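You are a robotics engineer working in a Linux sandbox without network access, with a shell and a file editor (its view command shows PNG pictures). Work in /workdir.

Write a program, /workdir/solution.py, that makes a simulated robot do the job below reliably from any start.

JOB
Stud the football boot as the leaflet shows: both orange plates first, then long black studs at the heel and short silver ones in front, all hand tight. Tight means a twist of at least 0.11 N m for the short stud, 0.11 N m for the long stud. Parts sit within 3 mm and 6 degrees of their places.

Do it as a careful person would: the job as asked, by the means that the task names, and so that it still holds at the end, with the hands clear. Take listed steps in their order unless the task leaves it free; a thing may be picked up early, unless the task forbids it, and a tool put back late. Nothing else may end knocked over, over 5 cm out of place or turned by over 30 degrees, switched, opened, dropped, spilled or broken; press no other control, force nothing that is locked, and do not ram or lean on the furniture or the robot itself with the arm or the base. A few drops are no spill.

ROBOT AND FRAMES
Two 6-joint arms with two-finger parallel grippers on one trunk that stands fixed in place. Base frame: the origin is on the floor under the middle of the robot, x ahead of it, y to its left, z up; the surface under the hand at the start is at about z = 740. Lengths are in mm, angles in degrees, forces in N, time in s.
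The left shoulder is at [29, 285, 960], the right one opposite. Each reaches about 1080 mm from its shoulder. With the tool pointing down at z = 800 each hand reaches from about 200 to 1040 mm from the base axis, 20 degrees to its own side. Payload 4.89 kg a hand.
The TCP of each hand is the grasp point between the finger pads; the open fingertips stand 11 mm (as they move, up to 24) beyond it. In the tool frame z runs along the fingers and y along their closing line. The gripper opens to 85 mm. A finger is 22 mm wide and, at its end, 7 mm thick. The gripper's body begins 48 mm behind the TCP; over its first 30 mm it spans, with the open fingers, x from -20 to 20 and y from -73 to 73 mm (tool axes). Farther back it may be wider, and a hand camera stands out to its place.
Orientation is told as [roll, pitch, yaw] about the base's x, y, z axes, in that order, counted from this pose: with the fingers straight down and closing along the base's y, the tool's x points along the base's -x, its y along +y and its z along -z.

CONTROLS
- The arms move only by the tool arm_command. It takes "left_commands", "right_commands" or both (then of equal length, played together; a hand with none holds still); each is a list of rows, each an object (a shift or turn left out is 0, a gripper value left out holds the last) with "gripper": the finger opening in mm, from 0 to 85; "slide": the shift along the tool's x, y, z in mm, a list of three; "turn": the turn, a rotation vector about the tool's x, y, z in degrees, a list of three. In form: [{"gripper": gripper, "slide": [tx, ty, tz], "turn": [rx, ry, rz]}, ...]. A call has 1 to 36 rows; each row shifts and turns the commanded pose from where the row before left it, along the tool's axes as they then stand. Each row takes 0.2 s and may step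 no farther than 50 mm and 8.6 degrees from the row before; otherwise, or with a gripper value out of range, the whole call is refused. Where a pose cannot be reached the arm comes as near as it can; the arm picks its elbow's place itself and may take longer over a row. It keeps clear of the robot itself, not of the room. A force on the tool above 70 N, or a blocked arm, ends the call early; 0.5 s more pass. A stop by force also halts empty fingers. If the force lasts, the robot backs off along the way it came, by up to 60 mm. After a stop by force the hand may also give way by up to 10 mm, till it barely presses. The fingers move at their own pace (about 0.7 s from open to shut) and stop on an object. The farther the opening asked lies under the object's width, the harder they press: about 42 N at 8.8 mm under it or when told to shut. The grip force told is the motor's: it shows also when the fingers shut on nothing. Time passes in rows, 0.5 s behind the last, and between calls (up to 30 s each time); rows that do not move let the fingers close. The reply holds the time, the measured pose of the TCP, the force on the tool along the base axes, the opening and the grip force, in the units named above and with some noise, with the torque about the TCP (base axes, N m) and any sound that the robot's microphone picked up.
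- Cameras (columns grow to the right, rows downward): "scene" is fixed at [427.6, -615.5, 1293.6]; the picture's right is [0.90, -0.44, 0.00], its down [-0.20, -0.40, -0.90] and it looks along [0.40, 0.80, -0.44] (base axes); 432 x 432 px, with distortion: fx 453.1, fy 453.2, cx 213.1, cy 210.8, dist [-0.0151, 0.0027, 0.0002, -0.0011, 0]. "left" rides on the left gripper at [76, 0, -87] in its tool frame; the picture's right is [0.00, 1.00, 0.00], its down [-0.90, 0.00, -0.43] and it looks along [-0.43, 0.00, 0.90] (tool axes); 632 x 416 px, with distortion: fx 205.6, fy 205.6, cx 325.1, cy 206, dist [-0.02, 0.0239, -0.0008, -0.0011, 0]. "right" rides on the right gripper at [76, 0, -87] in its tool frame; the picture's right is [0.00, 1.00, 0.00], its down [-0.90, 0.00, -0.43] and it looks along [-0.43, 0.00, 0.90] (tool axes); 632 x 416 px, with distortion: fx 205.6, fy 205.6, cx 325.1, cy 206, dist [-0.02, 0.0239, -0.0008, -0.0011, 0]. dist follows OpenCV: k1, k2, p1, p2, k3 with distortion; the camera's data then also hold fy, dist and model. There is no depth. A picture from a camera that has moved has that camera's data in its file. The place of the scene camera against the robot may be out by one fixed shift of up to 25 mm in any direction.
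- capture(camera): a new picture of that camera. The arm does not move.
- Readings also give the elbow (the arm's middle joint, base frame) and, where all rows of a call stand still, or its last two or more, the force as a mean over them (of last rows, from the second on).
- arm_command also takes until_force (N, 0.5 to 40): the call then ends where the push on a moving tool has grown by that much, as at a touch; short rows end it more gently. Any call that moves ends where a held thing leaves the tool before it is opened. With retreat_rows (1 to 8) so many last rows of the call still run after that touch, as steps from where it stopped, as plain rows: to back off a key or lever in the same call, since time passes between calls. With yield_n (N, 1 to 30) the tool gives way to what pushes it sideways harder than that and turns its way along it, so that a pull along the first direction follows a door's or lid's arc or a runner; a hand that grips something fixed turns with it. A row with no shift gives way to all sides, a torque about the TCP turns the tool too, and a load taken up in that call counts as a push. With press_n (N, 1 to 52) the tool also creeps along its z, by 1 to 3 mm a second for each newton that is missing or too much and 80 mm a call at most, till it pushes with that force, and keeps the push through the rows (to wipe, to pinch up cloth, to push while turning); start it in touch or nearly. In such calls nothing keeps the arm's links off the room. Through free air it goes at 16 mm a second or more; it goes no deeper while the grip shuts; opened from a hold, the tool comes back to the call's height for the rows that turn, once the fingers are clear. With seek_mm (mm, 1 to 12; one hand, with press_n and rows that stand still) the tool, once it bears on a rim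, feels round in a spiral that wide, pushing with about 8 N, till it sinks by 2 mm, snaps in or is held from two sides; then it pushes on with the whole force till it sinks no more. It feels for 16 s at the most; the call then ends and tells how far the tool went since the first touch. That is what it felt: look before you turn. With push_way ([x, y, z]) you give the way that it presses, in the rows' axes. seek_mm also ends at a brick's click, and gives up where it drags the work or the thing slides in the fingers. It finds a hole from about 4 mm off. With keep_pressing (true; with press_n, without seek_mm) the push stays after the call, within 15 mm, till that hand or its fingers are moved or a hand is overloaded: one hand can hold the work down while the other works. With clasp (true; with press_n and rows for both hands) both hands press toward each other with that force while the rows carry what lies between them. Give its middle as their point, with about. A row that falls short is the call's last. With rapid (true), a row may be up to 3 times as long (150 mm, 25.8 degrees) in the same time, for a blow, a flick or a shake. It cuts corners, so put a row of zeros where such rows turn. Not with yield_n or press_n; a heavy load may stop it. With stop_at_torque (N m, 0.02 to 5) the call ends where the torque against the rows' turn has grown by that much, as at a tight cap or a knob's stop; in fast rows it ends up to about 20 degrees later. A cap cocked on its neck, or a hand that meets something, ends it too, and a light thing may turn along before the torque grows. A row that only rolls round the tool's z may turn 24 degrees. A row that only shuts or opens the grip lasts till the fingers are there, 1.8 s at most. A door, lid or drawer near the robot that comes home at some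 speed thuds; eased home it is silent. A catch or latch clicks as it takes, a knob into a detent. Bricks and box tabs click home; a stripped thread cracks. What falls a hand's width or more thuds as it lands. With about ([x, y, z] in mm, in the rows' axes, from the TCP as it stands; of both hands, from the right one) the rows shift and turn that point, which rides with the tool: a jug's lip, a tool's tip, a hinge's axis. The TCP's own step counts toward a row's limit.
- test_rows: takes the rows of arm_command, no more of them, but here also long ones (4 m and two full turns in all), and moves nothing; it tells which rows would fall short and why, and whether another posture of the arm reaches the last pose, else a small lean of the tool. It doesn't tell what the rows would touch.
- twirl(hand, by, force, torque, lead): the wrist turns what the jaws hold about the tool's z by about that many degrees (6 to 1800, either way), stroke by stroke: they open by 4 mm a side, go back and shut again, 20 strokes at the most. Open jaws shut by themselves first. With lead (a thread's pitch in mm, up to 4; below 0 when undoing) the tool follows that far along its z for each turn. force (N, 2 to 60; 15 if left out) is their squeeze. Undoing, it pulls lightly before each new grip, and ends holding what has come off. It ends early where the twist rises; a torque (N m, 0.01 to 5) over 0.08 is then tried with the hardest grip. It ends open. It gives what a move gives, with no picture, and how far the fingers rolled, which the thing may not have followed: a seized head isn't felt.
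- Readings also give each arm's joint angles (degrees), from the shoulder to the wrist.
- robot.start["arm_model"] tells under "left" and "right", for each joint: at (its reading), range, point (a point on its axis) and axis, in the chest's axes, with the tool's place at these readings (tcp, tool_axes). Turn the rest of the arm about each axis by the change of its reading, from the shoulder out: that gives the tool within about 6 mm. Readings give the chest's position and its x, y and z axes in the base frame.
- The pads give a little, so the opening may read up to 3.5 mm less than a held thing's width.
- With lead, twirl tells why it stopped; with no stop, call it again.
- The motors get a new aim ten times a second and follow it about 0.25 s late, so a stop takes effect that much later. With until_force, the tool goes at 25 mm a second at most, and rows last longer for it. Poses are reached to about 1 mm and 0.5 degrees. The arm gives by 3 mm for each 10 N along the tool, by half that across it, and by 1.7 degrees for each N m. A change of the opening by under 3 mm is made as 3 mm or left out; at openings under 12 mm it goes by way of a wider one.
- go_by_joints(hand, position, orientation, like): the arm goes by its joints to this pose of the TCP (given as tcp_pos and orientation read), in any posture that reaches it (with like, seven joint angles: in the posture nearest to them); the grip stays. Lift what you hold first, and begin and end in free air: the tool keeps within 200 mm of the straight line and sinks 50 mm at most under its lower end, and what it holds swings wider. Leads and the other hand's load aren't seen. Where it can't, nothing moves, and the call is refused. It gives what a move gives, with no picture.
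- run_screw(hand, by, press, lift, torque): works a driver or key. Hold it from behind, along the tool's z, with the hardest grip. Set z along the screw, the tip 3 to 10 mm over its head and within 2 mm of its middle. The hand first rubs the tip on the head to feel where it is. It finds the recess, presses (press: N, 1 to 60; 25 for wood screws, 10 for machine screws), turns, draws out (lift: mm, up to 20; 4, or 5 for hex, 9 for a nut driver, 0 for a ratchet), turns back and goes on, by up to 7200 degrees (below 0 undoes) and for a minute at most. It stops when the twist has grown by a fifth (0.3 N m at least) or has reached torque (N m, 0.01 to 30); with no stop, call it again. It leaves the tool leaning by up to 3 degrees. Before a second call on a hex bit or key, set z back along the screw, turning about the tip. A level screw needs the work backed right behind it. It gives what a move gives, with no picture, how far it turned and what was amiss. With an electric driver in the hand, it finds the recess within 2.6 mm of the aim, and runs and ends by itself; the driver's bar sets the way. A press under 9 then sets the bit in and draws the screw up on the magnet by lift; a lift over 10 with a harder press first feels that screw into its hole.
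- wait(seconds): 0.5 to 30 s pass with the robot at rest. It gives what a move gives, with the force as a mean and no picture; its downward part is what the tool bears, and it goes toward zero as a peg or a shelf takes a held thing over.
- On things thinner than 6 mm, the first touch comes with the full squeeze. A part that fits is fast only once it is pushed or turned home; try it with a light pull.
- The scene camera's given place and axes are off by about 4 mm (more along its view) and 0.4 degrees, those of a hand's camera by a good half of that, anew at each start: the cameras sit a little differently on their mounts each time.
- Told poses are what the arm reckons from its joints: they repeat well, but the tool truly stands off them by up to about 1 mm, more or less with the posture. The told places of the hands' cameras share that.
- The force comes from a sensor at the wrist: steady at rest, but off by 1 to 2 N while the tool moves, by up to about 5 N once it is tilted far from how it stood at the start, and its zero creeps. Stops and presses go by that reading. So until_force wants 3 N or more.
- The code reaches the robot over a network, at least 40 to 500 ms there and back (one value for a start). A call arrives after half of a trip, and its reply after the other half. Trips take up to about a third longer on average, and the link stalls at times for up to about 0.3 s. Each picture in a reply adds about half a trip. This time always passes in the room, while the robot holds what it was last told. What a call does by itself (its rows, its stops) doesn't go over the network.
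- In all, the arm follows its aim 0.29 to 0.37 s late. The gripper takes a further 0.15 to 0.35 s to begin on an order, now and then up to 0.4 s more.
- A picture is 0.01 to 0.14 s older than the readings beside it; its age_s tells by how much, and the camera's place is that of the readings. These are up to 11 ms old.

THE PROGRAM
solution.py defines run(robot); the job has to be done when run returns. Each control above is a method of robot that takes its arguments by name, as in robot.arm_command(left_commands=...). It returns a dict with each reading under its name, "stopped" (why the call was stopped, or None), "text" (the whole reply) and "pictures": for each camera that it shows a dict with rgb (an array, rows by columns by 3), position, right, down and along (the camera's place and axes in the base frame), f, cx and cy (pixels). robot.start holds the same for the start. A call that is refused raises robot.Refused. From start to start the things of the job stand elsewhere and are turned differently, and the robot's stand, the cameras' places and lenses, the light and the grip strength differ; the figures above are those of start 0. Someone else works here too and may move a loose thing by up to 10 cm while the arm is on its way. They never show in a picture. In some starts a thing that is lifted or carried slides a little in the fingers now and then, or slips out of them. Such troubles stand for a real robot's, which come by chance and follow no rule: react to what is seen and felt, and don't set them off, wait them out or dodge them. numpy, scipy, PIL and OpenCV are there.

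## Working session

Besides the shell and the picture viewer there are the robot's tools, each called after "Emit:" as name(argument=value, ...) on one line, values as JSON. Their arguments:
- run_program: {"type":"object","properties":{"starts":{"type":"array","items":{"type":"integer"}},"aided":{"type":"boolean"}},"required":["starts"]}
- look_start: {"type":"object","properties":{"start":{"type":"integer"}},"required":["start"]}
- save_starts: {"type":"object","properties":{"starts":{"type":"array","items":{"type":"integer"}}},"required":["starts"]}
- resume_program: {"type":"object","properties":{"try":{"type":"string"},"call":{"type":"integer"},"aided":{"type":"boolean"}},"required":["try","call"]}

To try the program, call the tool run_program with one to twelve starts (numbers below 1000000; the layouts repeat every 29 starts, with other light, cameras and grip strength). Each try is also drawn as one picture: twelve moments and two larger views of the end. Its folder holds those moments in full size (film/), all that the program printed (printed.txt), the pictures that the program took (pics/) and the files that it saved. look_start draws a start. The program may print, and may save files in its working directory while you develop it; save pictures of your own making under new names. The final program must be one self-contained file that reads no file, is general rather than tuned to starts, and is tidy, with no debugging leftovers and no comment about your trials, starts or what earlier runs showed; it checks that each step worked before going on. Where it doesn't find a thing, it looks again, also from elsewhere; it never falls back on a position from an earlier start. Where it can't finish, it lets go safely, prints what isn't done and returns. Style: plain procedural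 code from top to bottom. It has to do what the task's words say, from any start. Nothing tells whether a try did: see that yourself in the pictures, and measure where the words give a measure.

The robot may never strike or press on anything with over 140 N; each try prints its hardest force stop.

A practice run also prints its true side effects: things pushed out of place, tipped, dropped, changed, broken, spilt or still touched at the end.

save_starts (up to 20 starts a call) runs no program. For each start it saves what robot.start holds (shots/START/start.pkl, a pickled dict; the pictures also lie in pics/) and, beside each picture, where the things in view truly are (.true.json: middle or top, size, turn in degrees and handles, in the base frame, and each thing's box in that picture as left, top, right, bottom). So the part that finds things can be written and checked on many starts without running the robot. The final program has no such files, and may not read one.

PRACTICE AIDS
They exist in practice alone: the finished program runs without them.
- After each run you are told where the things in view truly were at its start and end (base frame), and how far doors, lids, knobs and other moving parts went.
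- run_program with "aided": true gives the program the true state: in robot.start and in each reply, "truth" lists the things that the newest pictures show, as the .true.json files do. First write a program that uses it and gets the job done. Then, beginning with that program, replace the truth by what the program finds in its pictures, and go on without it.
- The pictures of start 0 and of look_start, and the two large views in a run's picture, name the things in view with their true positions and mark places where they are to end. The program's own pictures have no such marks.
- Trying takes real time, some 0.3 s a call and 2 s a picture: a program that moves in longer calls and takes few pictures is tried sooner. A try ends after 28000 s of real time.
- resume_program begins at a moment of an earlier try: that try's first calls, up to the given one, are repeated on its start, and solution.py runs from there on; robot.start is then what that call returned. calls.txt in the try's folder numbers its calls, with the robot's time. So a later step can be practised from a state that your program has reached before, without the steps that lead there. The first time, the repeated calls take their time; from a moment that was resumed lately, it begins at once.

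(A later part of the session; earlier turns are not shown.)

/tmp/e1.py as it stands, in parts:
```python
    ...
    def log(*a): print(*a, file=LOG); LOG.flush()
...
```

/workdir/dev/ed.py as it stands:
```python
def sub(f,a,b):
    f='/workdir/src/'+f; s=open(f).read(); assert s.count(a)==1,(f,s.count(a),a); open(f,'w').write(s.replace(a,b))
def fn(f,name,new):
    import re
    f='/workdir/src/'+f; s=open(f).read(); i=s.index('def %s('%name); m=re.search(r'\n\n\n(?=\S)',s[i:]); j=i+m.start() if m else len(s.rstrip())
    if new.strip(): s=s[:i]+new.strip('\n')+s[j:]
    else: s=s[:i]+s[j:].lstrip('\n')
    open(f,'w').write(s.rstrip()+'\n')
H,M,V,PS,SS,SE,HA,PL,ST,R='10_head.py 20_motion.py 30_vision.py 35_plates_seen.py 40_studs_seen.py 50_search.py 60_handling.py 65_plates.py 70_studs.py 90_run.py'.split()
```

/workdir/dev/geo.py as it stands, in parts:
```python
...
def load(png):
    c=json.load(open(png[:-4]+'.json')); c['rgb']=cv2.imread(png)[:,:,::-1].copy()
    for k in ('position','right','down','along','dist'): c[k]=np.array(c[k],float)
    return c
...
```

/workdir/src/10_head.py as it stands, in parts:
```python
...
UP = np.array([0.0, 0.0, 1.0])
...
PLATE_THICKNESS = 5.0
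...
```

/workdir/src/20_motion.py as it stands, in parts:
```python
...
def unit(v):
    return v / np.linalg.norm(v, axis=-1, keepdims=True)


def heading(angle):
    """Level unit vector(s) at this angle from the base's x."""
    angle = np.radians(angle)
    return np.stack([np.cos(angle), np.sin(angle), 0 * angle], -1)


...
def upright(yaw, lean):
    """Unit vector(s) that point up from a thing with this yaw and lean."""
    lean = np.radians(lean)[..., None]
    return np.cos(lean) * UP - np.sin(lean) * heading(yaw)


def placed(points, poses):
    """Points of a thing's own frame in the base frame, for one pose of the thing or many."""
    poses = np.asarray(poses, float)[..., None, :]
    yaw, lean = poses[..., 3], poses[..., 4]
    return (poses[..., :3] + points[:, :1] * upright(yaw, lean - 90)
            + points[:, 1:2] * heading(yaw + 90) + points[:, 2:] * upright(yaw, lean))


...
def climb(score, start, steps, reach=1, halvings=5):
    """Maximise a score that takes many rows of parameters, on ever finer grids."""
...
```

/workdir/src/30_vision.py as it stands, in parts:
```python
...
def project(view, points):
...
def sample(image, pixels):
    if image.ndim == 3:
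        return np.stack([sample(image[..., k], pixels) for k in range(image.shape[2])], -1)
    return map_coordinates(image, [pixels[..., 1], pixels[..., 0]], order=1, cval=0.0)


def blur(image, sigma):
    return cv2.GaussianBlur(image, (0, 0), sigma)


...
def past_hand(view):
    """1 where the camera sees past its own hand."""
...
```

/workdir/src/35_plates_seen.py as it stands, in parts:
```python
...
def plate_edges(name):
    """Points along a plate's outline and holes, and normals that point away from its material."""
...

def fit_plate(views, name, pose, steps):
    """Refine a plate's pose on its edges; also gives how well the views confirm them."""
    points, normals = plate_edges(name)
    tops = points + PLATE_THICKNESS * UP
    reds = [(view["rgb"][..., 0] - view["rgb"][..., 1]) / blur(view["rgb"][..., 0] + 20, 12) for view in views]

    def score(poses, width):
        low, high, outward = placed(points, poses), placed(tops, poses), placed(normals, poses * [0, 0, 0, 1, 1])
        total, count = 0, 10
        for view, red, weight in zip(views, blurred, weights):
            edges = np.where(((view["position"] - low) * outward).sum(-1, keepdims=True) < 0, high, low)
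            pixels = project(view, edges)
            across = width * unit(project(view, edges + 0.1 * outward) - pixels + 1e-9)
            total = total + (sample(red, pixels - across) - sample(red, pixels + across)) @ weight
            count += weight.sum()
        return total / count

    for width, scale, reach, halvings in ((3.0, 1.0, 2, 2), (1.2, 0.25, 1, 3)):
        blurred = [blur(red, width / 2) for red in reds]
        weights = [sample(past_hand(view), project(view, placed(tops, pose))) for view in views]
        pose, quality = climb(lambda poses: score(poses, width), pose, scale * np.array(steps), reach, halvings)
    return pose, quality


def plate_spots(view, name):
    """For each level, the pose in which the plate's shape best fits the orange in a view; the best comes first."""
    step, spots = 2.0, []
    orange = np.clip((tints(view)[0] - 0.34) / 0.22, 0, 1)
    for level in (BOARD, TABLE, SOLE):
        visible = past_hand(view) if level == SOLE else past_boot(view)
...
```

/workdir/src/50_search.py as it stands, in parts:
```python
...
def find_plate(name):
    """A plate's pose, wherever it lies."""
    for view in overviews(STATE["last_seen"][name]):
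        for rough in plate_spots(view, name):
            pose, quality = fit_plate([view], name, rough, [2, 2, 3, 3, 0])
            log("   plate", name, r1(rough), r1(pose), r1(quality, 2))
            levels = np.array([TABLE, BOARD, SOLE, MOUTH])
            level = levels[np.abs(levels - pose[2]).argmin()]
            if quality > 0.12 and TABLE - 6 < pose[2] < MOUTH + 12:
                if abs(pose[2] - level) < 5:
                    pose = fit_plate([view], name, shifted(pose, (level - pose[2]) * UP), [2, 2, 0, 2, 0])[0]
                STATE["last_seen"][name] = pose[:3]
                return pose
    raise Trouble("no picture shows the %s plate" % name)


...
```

```bash
cd /workdir && sed -n 52,135p runs/015_start58/log.txt | cut -c1-190; for d in runs/0*_start*; do [ -f $d/log.txt ] && echo -n "$d " && grep -oE " g 1[0-9.]+ [0-9.]+" $d/log.txt | awk '{print $3}' | sort -n | tail -1; done 2>/dev/null | awk 'NF==2' | sort -u -k2 -n | head -40
```

```text
#45 t82.2 l n3  [835.7, -12.9, 932.1] [0.1, -0.1, -89.5] F [-0.5, 0.0, -0.7] T [0.0, -0.07, 0.0] g 10.0 42.2 
#46 t84.5 l n7 {'until_force': 4.0} [835.3, -12.7, 921.8] [0.1, 0.0, -89.6] F [0.6, -0.4, 0.4] T [0.07, 0.03, 0.0] g 10.0 41.7 STOP stopped in row 7 (left hand): the force on the tool change
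   touch True [-0.2, -0.21, 0.0, 0.17, -0.0]
#47 t85.8 l n1  [836.1, -13.5, 921.7] [0.1, -0.1, -89.6] F [-0.2, -0.3, -0.1] T [0.02, -0.04, -0.01] g 31.5 0.1 
#48 t87.9 l n7  [815.9, -33.1, 965.0] [0.0, -0.1, -89.6] F [0.1, 0.0, -0.3] T [0.0, 0.01, 0.0] g 31.5 0.0 
#49 t90.0 l n1  [815.9, -33.2, 964.9] [0.0, -0.1, -89.6] F [0.3, -0.4, -0.5] T [0.05, 0.04, 0.0] g 84.8 0.1 
#50 t91.1 l n2  [820.5, -34.5, 950.2] [0.0, -0.1, -89.6] F [-0.2, -0.3, 0.0] T [0.03, -0.04, 0.0] g 84.8 0.0 
#51 capture left
   seated? [0.38, -0.94, -0.94, 0.5, 0.0] 0.18
#52 t94.7 l n14  [777.5, 299.0, 999.9] [0.0, 0.0, 0.9] F [-0.2, -0.1, -0.3] T [0.01, -0.05, -0.01] g 84.8 0.0 
#53 t95.8 l n2  [777.6, 298.8, 999.9] [0.0, 0.0, 0.8] F [-0.1, -0.2, -0.2] T [0.02, -0.05, -0.01] g 84.8 0.1 
#54 capture left
   plate heel [839.1, 250.5, 760.0, -0.0, 0.0] [842.5, 250.6, 758.3, 3.0, 0.0] 0.2
   seated? [4.12, -21.38, -8.62, 10.5, 0.0] 0.01
   seated? [4.12, -21.38, -8.62, 10.5, 0.0] 0.01
#55 t98.4 l n6  [813.9, 255.2, 965.1] [-0.1, 24.0, 2.8] F [-0.5, -0.1, -0.8] T [0.02, -0.04, -0.04] g 84.8 0.0 
#56 t99.7 l n1  [814.0, 255.1, 964.7] [-0.1, 24.0, 2.8] F [-0.5, -0.1, -0.6] T [0.03, -0.07, -0.03] g 61.5 0.2 
#57 t102.2 l n8  [850.5, 252.9, 812.6] [-0.1, 24.0, 2.8] F [0.0, 0.3, -1.0] T [-0.02, 0.03, 0.0] g 61.5 0.0 
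#58 capture left
   refit heel [0.38, 0.75, 0.0, 0.25, 0.0] 0.19
#59 t103.6 l n3  [855.4, 252.7, 799.5] [-0.1, 24.0, 2.8] F [-0.1, 0.2, -0.4] T [0.0, -0.03, -0.02] g 61.5 0.1 
#60 t105.9 l n8 {'until_force': 4.0} [848.7, 252.4, 784.8] [-0.1, 24.0, 2.8] F [-0.1, 0.2, -0.3] T [-0.01, -0.03, -0.02] g 61.5 0.1 
#61 t108.0 l n1  [848.8, 252.3, 785.2] [-0.1, 24.0, 2.9] F [-0.3, 0.1, -0.4] T [0.01, -0.05, -0.03] g 44.0 40.8 
#62 t109.3 l n3  [849.4, 252.6, 795.6] [-0.1, 24.0, 2.9] F [0.1, 0.1, -1.3] T [0.0, 0.03, -0.02] g 44.0 41.7 
#63 t113.5 l n17  [674.3, 39.0, 965.3] [0.1, 24.3, -21.1] F [0.0, 0.1, -0.6] T [0.02, -0.02, -0.01] g 44.0 41.6 
#64 t116.2 l n10  [663.5, 43.5, 773.5] [0.0, 24.0, -21.2] F [-0.1, -0.5, -0.4] T [0.09, -0.06, -0.04] g 44.0 41.4 
#65 t118.0 l n8 {'until_force': 3.0} [663.6, 43.6, 765.3] [0.0, 24.1, -21.2] F [-0.5, -0.3, 0.0] T [0.09, -0.06, -0.04] g 44.0 41.7 STOP stopped in row 6 (left hand): the force on the tool c
#66 t119.5 l n1  [663.6, 43.6, 765.3] [0.0, 24.1, -21.2] F [-0.3, -0.1, -0.5] T [0.03, -0.05, -0.02] g 61.5 0.0 
#67 t122.8 l n13  [673.7, 37.4, 964.7] [0.0, 24.1, -21.2] F [0.0, -0.1, -0.8] T [0.04, -0.02, -0.03] g 61.5 0.1 
#68 t126.1 l n13  [501.0, 399.5, 1079.7] [0.1, -0.2, -0.1] F [0.3, 0.0, -0.4] T [0.02, 0.02, -0.01] g 61.5 0.0 
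#69 t129.6 r n14  [646.1, 49.3, 999.8] [0.0, 0.1, 28.4] F [-0.1, -0.3, -0.5] T [0.04, -0.02, 0.02] g 85.2 0.0 
#70 t130.7 r n2  [646.1, 49.5, 1000.2] [0.2, 0.0, 28.4] F [0.7, -0.2, -0.3] T [0.02, 0.12, 0.01] g 85.2 0.1 
#71 capture right
   plate heel [657.1, 46.6, 740.0, -20.0, 0.0] [655.8, 45.4, 745.1, -21.3, 0.0] 0.36
   seated? [4.5, 6.0, 3.0, 0.0, 0.0] 0.0
   seated? [4.5, 6.0, 3.0, 0.0, 0.0] 0.0
#72 t134.9 r n14  [499.8, -398.7, 1079.7] [0.1, 0.1, 0.2] F [0.1, 0.0, -0.5] T [0.04, 0.05, 0.0] g 85.2 0.1 
#73 t138.2 l n13  [655.5, 45.3, 964.3] [0.1, 0.0, -21.5] F [-0.2, 0.1, -0.3] T [-0.04, -0.04, -0.02] g 61.5 0.1 
#74 t140.7 l n9  [655.3, 45.1, 796.4] [0.1, -0.1, -21.4] F [-0.2, 0.1, -0.1] T [-0.02, -0.03, 0.01] g 61.5 0.1 
#75 capture left
   refit heel [-1.03, 2.06, 0.0, 0.75, 0.0] 0.26
#76 t142.1 l n3  [654.0, 48.0, 782.9] [0.1, -0.1, -20.9] F [-0.2, 0.0, -0.5] T [-0.02, -0.04, 0.01] g 61.5 0.0 
#77 t144.3 l n8 {'until_force': 4.0} [654.2, 48.0, 767.4] [0.1, -0.1, -21.0] F [0.1, 0.0, 0.1] T [0.0, 0.0, 0.0] g 61.5 0.0 
#78 t146.1 l n1  [654.6, 47.6, 768.7] [0.1, -0.1, -20.9] F [0.2, -0.6, 3.2] T [-0.01, 0.04, -0.02] g 0.0 32.3 
TROUBLE The heel plate the fingers missed it
#79 t147.6 l n1  [654.9, 47.6, 769.0] [0.0, 0.0, -20.9] F [-1.1, -0.3, 4.9] T [-0.05, 0.04, -0.01] g 6.0 0.0 
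#80 t150.7 l n12  [655.3, 45.8, 963.3] [0.1, 0.0, -20.9] F [-0.3, -0.2, -0.7] T [0.01, -0.06, -0.01] g 6.0 0.0 
#81 t154.0 l n13  [501.5, 399.0, 1080.0] [-0.1, 0.1, -0.3] F [0.2, -0.1, -0.5] T [0.0, 0.0, -0.01] g 6.0 0.1 
#82 t157.5 r n14  [645.9, 49.3, 1000.1] [-0.2, 0.2, 28.6] F [-0.1, -0.2, 0.1] T [0.02, -0.02, -0.02] g 85.2 0.0 
#83 t158.6 r n2  [646.0, 49.2, 1000.4] [-0.2, 0.1, 28.6] F [-0.1, -0.2, 0.2] T [0.02, 0.0, 0.0] g 85.2 0.1 
#84 capture right
   plate heel [659.1, 46.6, 740.0, -20.0, 0.0] [657.7, 46.7, 745.8, -20.6, 0.0] 0.36
   seated? [29.25, 28.5, -21.75, 17.0, 0.0] 0.0
   seated? [29.25, 28.5, -21.75, 17.0, 0.0] 0.0
#85 t162.8 r n14  [500.3, -398.6, 1080.1] [0.0, 0.0, 0.0] F [0.1, 0.1, -0.8] T [-0.03, 0.02, 0.03] g 85.2 0.0 
#86 t166.1 l n13  [657.6, 46.8, 964.3] [-0.2, 0.0, -20.9] F [0.1, -0.1, -0.1] T [0.0, 0.01, 0.01] g 6.0 0.1 
#87 t167.8 l n1  [657.7, 46.3, 964.9] [-0.2, 0.0, -20.9] F [-0.1, 0.0, -0.6] T [-0.02, -0.03, 0.0] g 62.0 0.1 
#88 t170.2 l n9  [658.2, 46.4, 798.0] [-0.2, 0.0, -20.9] F [-0.4, 0.0, -0.1] T [-0.01, -0.05, 0.01] g 62.0 0.0 
#89 capture left
   refit heel [-1.03, 1.97, 0.0, 0.5, 0.0] 0.25
#90 t171.7 l n3  [657.3, 48.2, 784.6] [-0.2, -0.1, -20.4] F [-0.2, -0.2, -0.3] T [0.03, -0.04, 0.02] g 62.0 0.0 
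#91 t173.9 l n8 {'until_force': 4.0} [657.1, 48.3, 768.7] [-0.2, 0.0, -20.4] F [-0.4, 0.3, -0.2] T [-0.05, -0.07, 0.02] g 62.0 0.1 
#92 t175.8 l n1  [657.1, 48.3, 768.6] [-0.2, 0.0, -20.4] F [-0.3, 0.1, 0.0] T [-0.02, -0.05, 0.01] g 0.0 32.0 
TROUBLE The heel plate the fingers missed it
#93 t177.6 l n1  [657.1, 48.3, 768.8] [-0.2, 0.0, -20.4] F [-0.3, -0.2, 0.5] T [0.0, -0.06, 0.0] g 8.0 0.1 
#94 t180.7 l n12  [657.0, 46.0, 965.2] [0.2, -0.1, -20.4] F [-0.4, 0.1, -0.6] T [-0.02, -0.06, -0.02] g 8.0 0.0 
#95 t184.0 l n13  [498.6, 398.2, 1080.6] [0.2, -0.1, -0.2] F [-0.1, -0.2, -0.4] T [0.01, -0.04, 0.01] g 8.0 0.1 
#96 t187.5 r n14  [645.7, 49.8, 999.9] [-0.3, 0.1, 28.5] F [-0.9, -0.4, -0.1] T [0.07, -0.12, 0.0] g 85.2 0.0 
#97 t188.6 r n2  [647.7, 48.5, 1000.6] [0.5, -0.2, 28.5] F [-0.1, 0.0, -0.6] T [0.0, -0.01, 0.0] g 85.2 0.1 
#98 capture right
   plate heel [659.1, 46.6, 740.0, -20.0, 0.0] [658.4, 45.9, 742.6, -21.0, 0.0] 0.36
   seated? [51.0, 14.62, -39.0, -58.5, 0.0] 0.02
   seated? [51.0, 14.62, -39.0, -58.5, 0.0] 0.02
#99 t193.0 r n14  [499.8, -399.8, 1077.6] [0.4, 0.1, 0.0] F [0.1, 0.5, -0.5] T [-0.1, 0.05, 0.02] g 85.2 0.1 
#100 t196.3 l n13  [660.6, 46.6, 965.3] [-0.1, 0.0, -20.3] F [-0.3, 0.1, -0.6] T [-0.02, -0.04, -0.01] g 8.0 0.0 
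#101 t197.8 l n1  [660.6, 46.9, 965.2] [-0.2, 0.0, -20.2] F [-0.2, 0.0, -0.7] T [-0.01, -0.02, -0.01] g 62.5 0.1 
#102 t200.3 l n9  [659.0, 46.4, 792.4] [-0.2, 0.0, -20.7] F [-0.2, 0.5, -0.2] T [-0.08, -0.03, 0.0] g 62.5 0.0 
#103 capture left
   refit heel [0.19, 1.03, 0.0, 0.75, 0.0] 0.29
#104 t201.7 l n3  [658.7, 47.5, 778.8] [-0.2, 0.0, -20.2] F [0.0, -0.3, -0.3] T [0.03, 0.0, 0.02] g 62.5 0.0 
#105 t204.0 l n8 {'until_force': 4.0} [659.1, 47.3, 762.7] [-0.2, 0.0, -20.2] F [0.0, -0.3, 0.1] T [0.03, -0.01, 0.02] g 62.5 0.1 
#106 t206.1 l n1  [659.2, 47.3, 762.8] [-0.2, 0.0, -20.0] F [-0.1, 0.0, 0.1] T [-0.01, -0.04, 0.02] g 44.0 41.4 
#107 t207.4 l n3  [659.1, 47.3, 772.5] [-0.2, 0.0, -20.0] F [0.1, -0.4, -0.7] T [0.04, 0.0, 0.0] g 44.0 40.9 
#108 t211.3 l n16  [838.4, 132.6, 964.7] [-0.2, -0.1, -0.1] F [-0.3, -0.3, -0.5] T [0.01, -0.04, 0.0] g 44.0 41.2 
runs/016_start60 runs/017_start58 
runs/015_start60 21.5
runs/014_start60 21.7
runs/015_start69 28.5
runs/014_start69 28.6
runs/010_start0 42.0
runs/012_start0 42.3
runs/015_start58 42.5
runs/014_start58 42.7
```

```bash
cd /workdir && cat dev/m.py; python3 dev/m.py runs/015_start60/v_050.png runs/015_start60/v_054.png runs/015_start58/v_075.png runs/015_start58/v_089.png
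```

```text
import sys,cv2,numpy as np
# usage: m.py out scale cols files...
out,sc,cols=sys.argv[1],float(sys.argv[2]),int(sys.argv[3])
ims=[]
for f in sys.argv[4:]:
    box=None
    if ':' in f: f,b=f.split(':'); box=list(map(int,b.split(',')))
    im=cv2.imread(f)
    if box: im=im[box[1]:box[3],box[0]:box[2]]
    im=cv2.resize(im,None,fx=sc,fy=sc,interpolation=cv2.INTER_CUBIC if sc>=1 else cv2.INTER_AREA)
    cv2.putText(im,f.split('/')[-1][:-4],(3,14),0,.45,(0,255,255),1); ims.append(im)
H=max(i.shape[0] for i in ims);W=max(i.shape[1] for i in ims)
ims=[cv2.copyMakeBorder(i,0,H-i.shape[0],0,W-i.shape[1],0) for i in ims]
while len(ims)%cols: ims.append(np.zeros_like(ims[0]))
cv2.imwrite(out,np.vstack([np.hstack(ims[j:j+cols]) for j in range(0,len(ims),cols)]))Traceback (most recent call last):
  File "/workdir/dev/m.py", line 3, in <module>
    out,sc,cols=sys.argv[1],float(sys.argv[2]),int(sys.argv[3])
                            ~~~~~^^^^^^^^^^^^^
ValueError: could not convert string to float: 'runs/015_start60/v_054.png'
```

```bash
cd /workdir && python3 dev/m.py v/a.png 1.2 2 runs/015_start60/v_050.png runs/015_start60/v_054.png runs/015_start58/v_071.png runs/015_start58/v_075.png; python3 - <<'E'
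import pickle
for f in ["runs/015_start60/v_050.pkl","runs/015_start58/v_071.pkl"]:
    print([t for t in pickle.load(open(f,'rb'))['truth'] if 'plate' in t['name']])
E
```

```text
[{'name': 'forefoot plate', 'centre': [813.0, 386.0, 767.0], 'size': [90.0, 83.0, 16.0], 'yaw': -76.0, 'tilt': 12, 'foot_top_z': [750.0, 785.0]}, {'name': 'heel plate', 'centre': [891.0, 423.0, 762.0], 'size': [44.0, 66.0, 5.0], 'yaw': -67.0, 'tilt': 0, 'foot_top_z': [760.0, 765.0]}, {'name': 'plate rest', 'centre': [838.0, 400.0, 750.0], 'size': [110.0, 200.0, 20.0], 'yaw': -67.0, 'tilt': 0, 'foot_top_z': [740.0, 760.0]}]
[{'name': 'forefoot plate', 'centre': [837.0, -13.0, 898.0], 'size': [90.0, 83.0, 16.0], 'yaw': -90.0, 'tilt': 0, 'foot_top_z': [890.0, 906.0]}, {'name': 'heel plate', 'centre': [657.0, 47.0, 742.0], 'size': [44.0, 66.0, 5.0], 'yaw': -111.0, 'tilt': 0, 'foot_top_z': [740.0, 745.0]}, {'name': 'plate rest', 'centre': [784.0, 248.0, 750.0], 'size': [110.0, 200.0, 20.0], 'yaw': -87.0, 'tilt': 0, 'foot_top_z': [740.0, 760.0]}]
```

View /workdir/v/a.png

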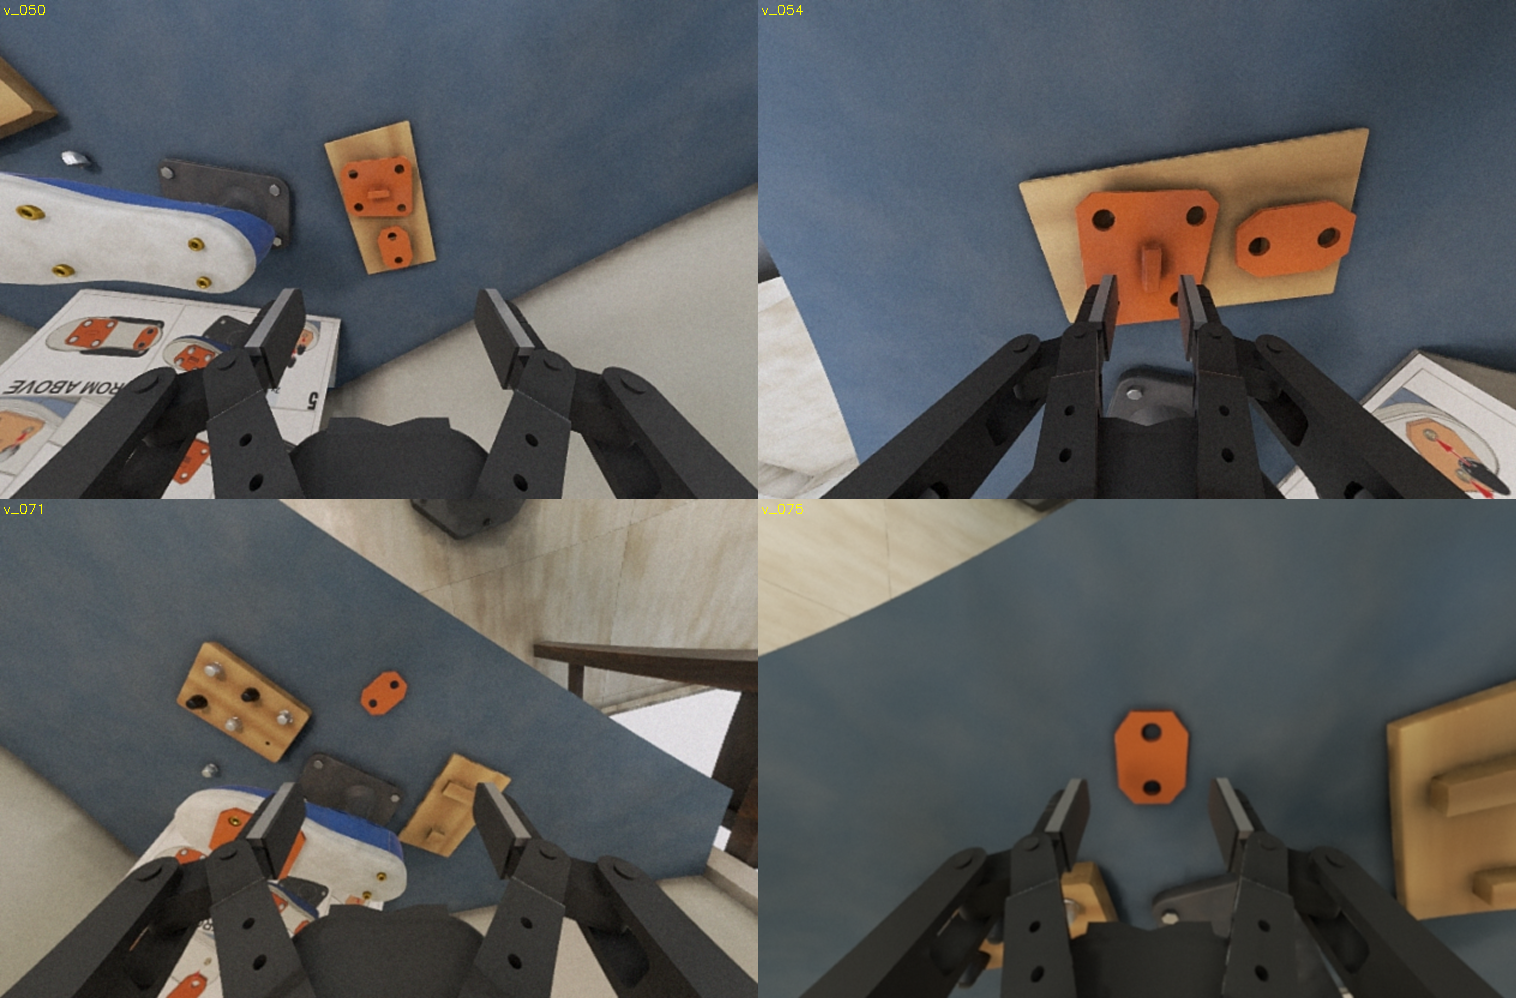

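```bash
cd /workdir && ls v | head -50; ls v/*leaf* 2>/dev/null; ls runs | head -30
```

```text
a.png
b.png
scene0.png
scene1.png
scene2.png
truth.txt
002_start1
004_start0
005_start0
006_start29
006_start30
006_start31
007_start0
008_start0
009_start11
010_start0
011_start0
012_start0
013_start31
013_start32
013_start33
013_start36
013_start40
013_start46
014_start38
014_start58
014_start60
014_start69
015_start58
015_start60
015_start69
016_start60
017_start58
```

```bash
cd /workdir && ls runs/002_start1 runs/002_start1/pics | head -40; cat > /tmp/leaf.py <<'E'
import pickle,glob,numpy as np,cv2
exec(open('src/10_head.py').read()+open('src/20_motion.py').read()+open('src/30_vision.py').read())
best=[]
for f in sorted(glob.glob('runs/01[45]_start*/v_00[0-9].pkl')):
    r=pickle.load(open(f,'rb'))
    t=[t for t in r['truth'] if 'leaflet' in t['name']]
    print(f,r['now'][r['hand']+'_tcp_pos'],t[:1])
E
python3 /tmp/leaf.py | cut -c1-250
```

```text
runs/002_start1:
pics

runs/002_start1/pics:
000_left.json
000_left.png
000_right.json
000_right.png
000_scene.json
000_scene.pngTraceback (most recent call last):
  File "/tmp/leaf.py", line 7, in <module>
    print(f,r['now'][r['hand']+'_tcp_pos'],t[:1])
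            ~~~~~~~~^^^^^^^^^^^^^^^^^^^^^^
KeyError: 'left_tcp_pos'
```

```bash
cd /workdir && python3 dev/m.py v/a.png 2.2 1 runs/015_start58/v_004.png runs/015_start69/v_004.png; ls runs/004_start0 runs/005_start0 runs/005_start0/pics | head -60
```

```text
runs/004_start0:
calls.txt
film
film.png
pics
printed.txt
solution.py

runs/005_start0:
calls.txt
film
film.png
pics
printed.txt
solution.py

runs/005_start0/pics:
000_left.json
000_left.png
000_right.json
000_right.png
000_scene.json
000_scene.png
003_right.json
003_right.png
006_right.json
006_right.png
008_right.json
008_right.png
011_right.json
011_right.png
013_right.json
013_right.png
015_right.json
015_right.png
018_right.json
018_right.png
020_right.json
020_right.png
023_right.json
023_right.png
028_right.json
028_right.png
030_right.json
030_right.png
033_right.json
033_right.png
035_right.json
035_right.png
038_right.json
038_right.png
043_left.json
043_left.png
045_left.json
045_left.png
048_left.json
048_left.png
050_left.json
050_left.png
```

View /workdir/v/a.png

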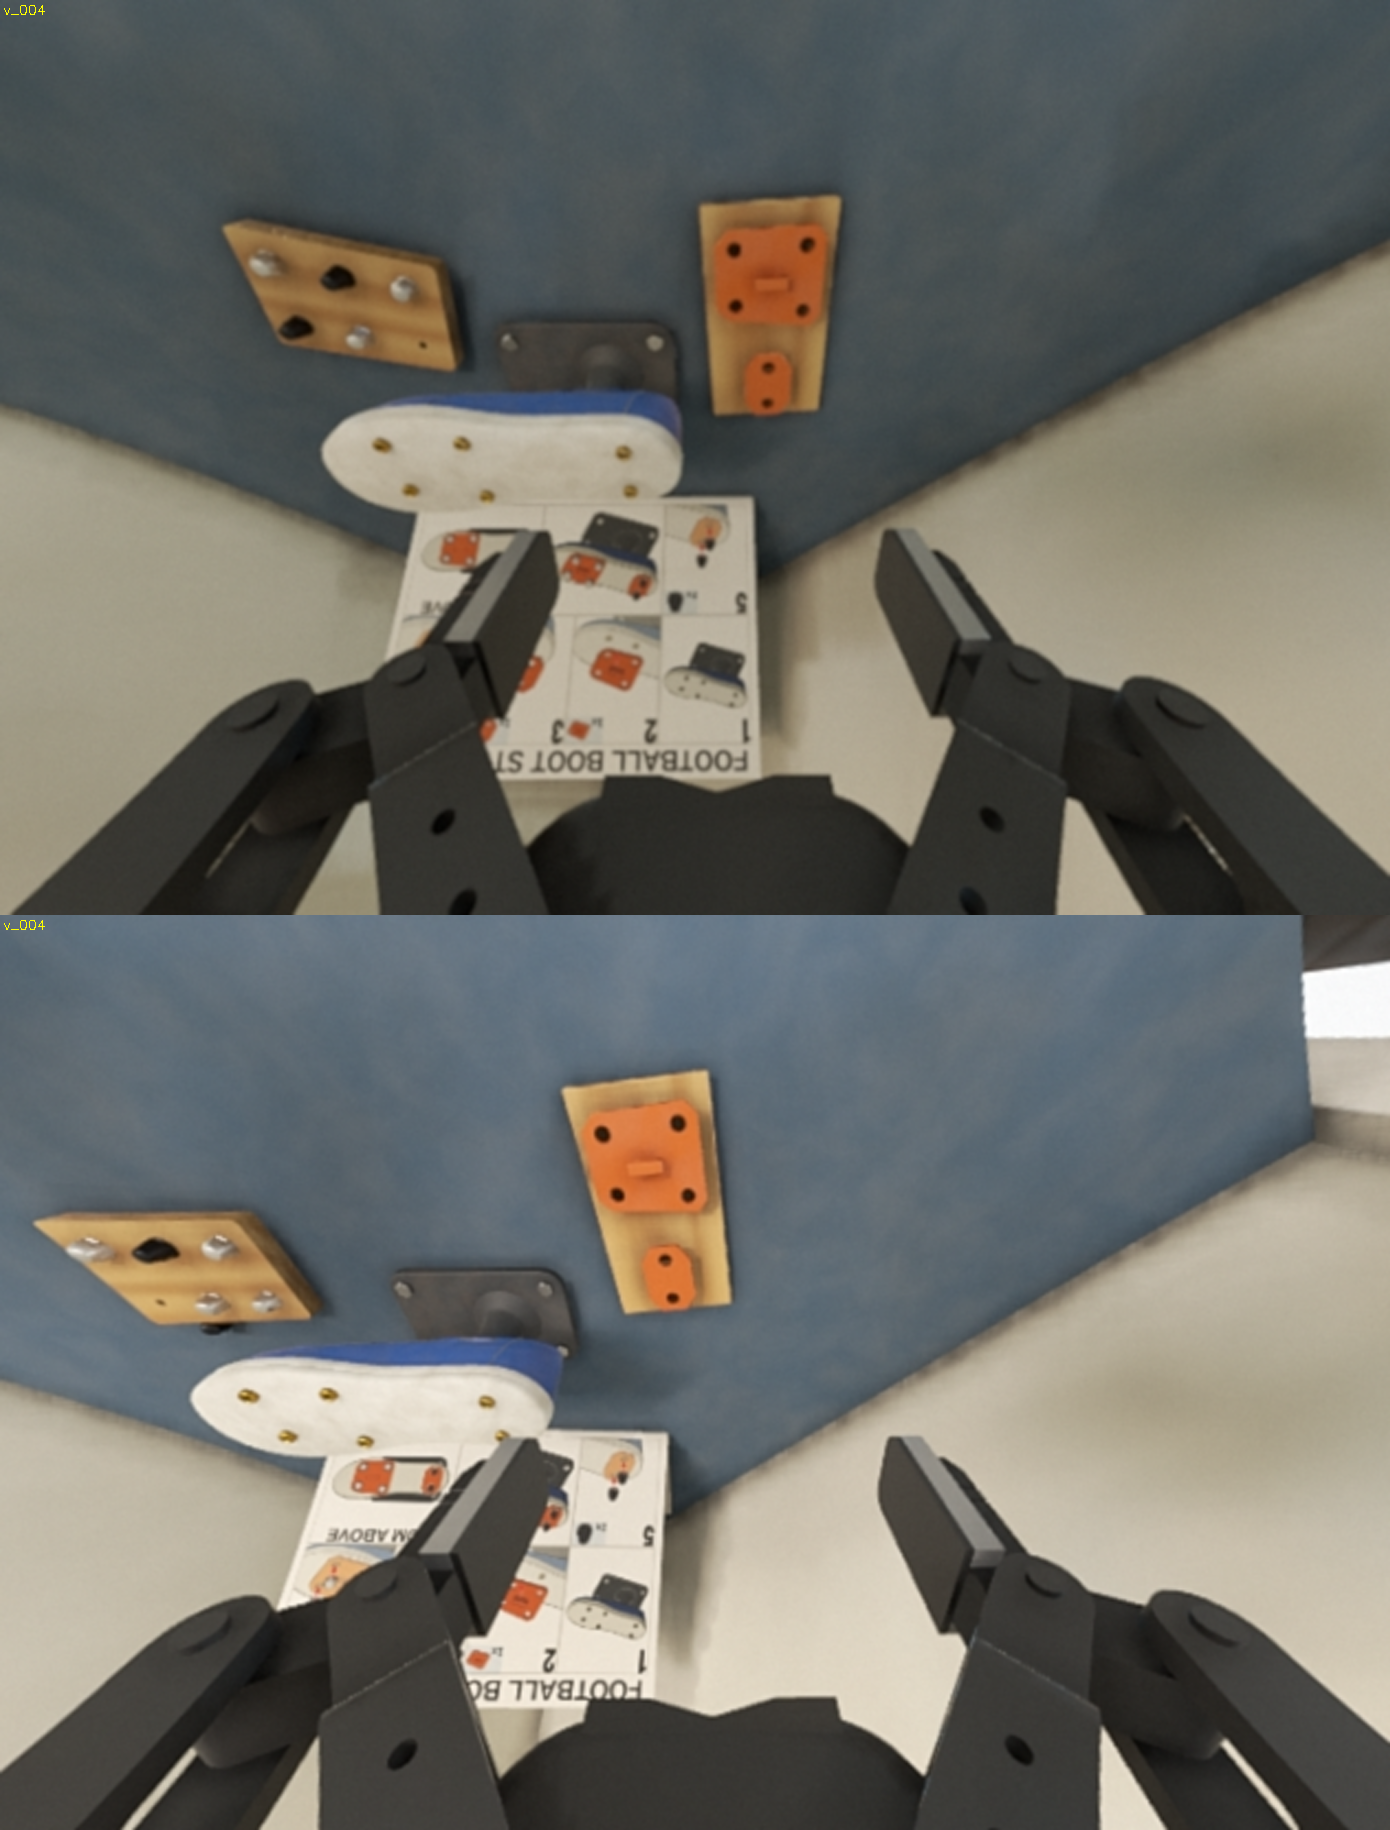

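```bash
cd /workdir && cat dev/ed.py && cat > /tmp/p1.py <<'E'
exec(open('dev/ed.py').read())
sub(M,'''    return (poses[..., :3] + points[:, :1] * upright(yaw, lean - 90)
            + points[:, 1:2] * heading(yaw + 90) + points[:, 2:] * upright(yaw, lean))''',
'''    return (poses[..., :3] + points[..., :1] * upright(yaw, lean - 90)
            + points[..., 1:2] * heading(yaw + 90) + points[..., 2:] * upright(yaw, lean))''')
fn(PS,'fit_plate','''def fit_plate(views, name, pose, steps):
    """Refine a plate's pose on its edges; also gives how well the views confirm them.
    A sixth step lets the plate tip sideways as well."""
    points, normals = plate_edges(name)
    tops = points + PLATE_THICKNESS * UP
    reds = [(view["rgb"][..., 0] - view["rgb"][..., 1]) / blur(view["rgb"][..., 0] + 20, 12) for view in views]

    def score(rows, width):
        poses, tip = rows[:, :5], Rotation.from_euler("x", rows[:, 5:], degrees=True).as_matrix()
        low, high = placed(points @ tip, poses), placed(tops @ tip, poses)
        outward = placed(normals @ tip, poses * [0, 0, 0, 1, 1])
        total, count = 0, 10
        for view, red, weight in zip(views, blurred, weights):
            edges = np.where(((view["position"] - low) * outward).sum(-1, keepdims=True) < 0, high, low)
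            pixels = project(view, edges)
            across = width * unit(project(view, edges + 0.1 * outward) - pixels + 1e-9)
            total = total + (sample(red, pixels - across) - sample(red, pixels + across)) @ weight
            count += weight.sum()
        return total / count

    row, steps = np.append(pose, 0), np.append(steps, 0)[:6]
    for width, scale, halvings in ((3.0, 1.0, 2), (1.2, 0.25, 3)):
        blurred = [blur(red, width / 2) for red in reds]
        weights = [sample(past_hand(view), project(view, placed(tops, row[:5]))) for view in views]
        reach = 2 if scale == 1 and not steps[5] else 1
        row, quality = climb(lambda rows: score(rows, width), row, scale * steps, reach, halvings)
    log("      tip", r1(row[5])) if steps[5] else None
    return row[:5], quality
''')
E
python3 /tmp/p1.py; cat dev/t3.py | head -40
```

```text
def sub(f,a,b):
    f='/workdir/src/'+f; s=open(f).read(); assert s.count(a)==1,(f,s.count(a),a); open(f,'w').write(s.replace(a,b))
def fn(f,name,new):
    import re
    f='/workdir/src/'+f; s=open(f).read(); i=s.index('def %s('%name); m=re.search(r'\n\n\n(?=\S)',s[i:]); j=i+m.start() if m else len(s.rstrip())
    if new.strip(): s=s[:i]+new.strip('\n')+s[j:]
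    else: s=s[:i]+s[j:].lstrip('\n')
    open(f,'w').write(s.rstrip()+'\n')
H,M,V,PS,SS,SE,HA,PL,ST,R='10_head.py 20_motion.py 30_vision.py 35_plates_seen.py 40_studs_seen.py 50_search.py 60_handling.py 65_plates.py 70_studs.py 90_run.py'.split()
exec(open('/workdir/dev/t2.py').read())
import re,ast
def stud_sets(run):
    out=[];cur=None
    for l in open(run+'/log.txt'):
        if l.startswith("{'name'"): cur=(ast.literal_eval(l[:l.rindex('}')+1]),[]); out.append(cur)
        m=re.match(r'#(\d+) capture',l)
        if m and cur: cur[1].append(loadv(run+'/v_%03d.pkl'%int(m[1])))
    return [o for o in out if o[1]]
def crop(v,P,h=30,s=3):
    u=project(v,np.array(P,float)).round().astype(int); im=np.pad(v['rgb'].clip(0,255).astype(np.uint8),((h,h),(h,h),(0,0)))
    return cv2.resize(im[u[1]:u[1]+2*h,u[0]:u[0]+2*h],None,fx=s,fy=s,interpolation=cv2.INTER_CUBIC),u-h
def sheet(rows,f):
    W=max(len(r) for r in rows); z=np.zeros_like(rows[0][0])
    geo.save(f,np.vstack([np.hstack(r+[z]*(W-len(r))) for r in rows]))
def draw(v,kind,pose,P,h=30,s=3,gam=0.7):
    im,c=crop(v,P,h,s); im=(255*(im/255)**gam).astype(np.uint8)
    ax=upright(np.array([pose[3]]),np.array([pose[4]])); mid=pose[:3]+STUD_LENGTH[kind]/2*ax[0]
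    pts,_,w=stud_edges(kind,ax,unit(v['position']-mid))
    for p in (project(v,mid+pts[0])[w[0]>0.05]-c+.5)*s-.5:
        x,y=p.round().astype(int)
        if 0<=x<im.shape[1] and 0<=y<im.shape[0]: im[y,x]=(0,255,0)
    return im
```

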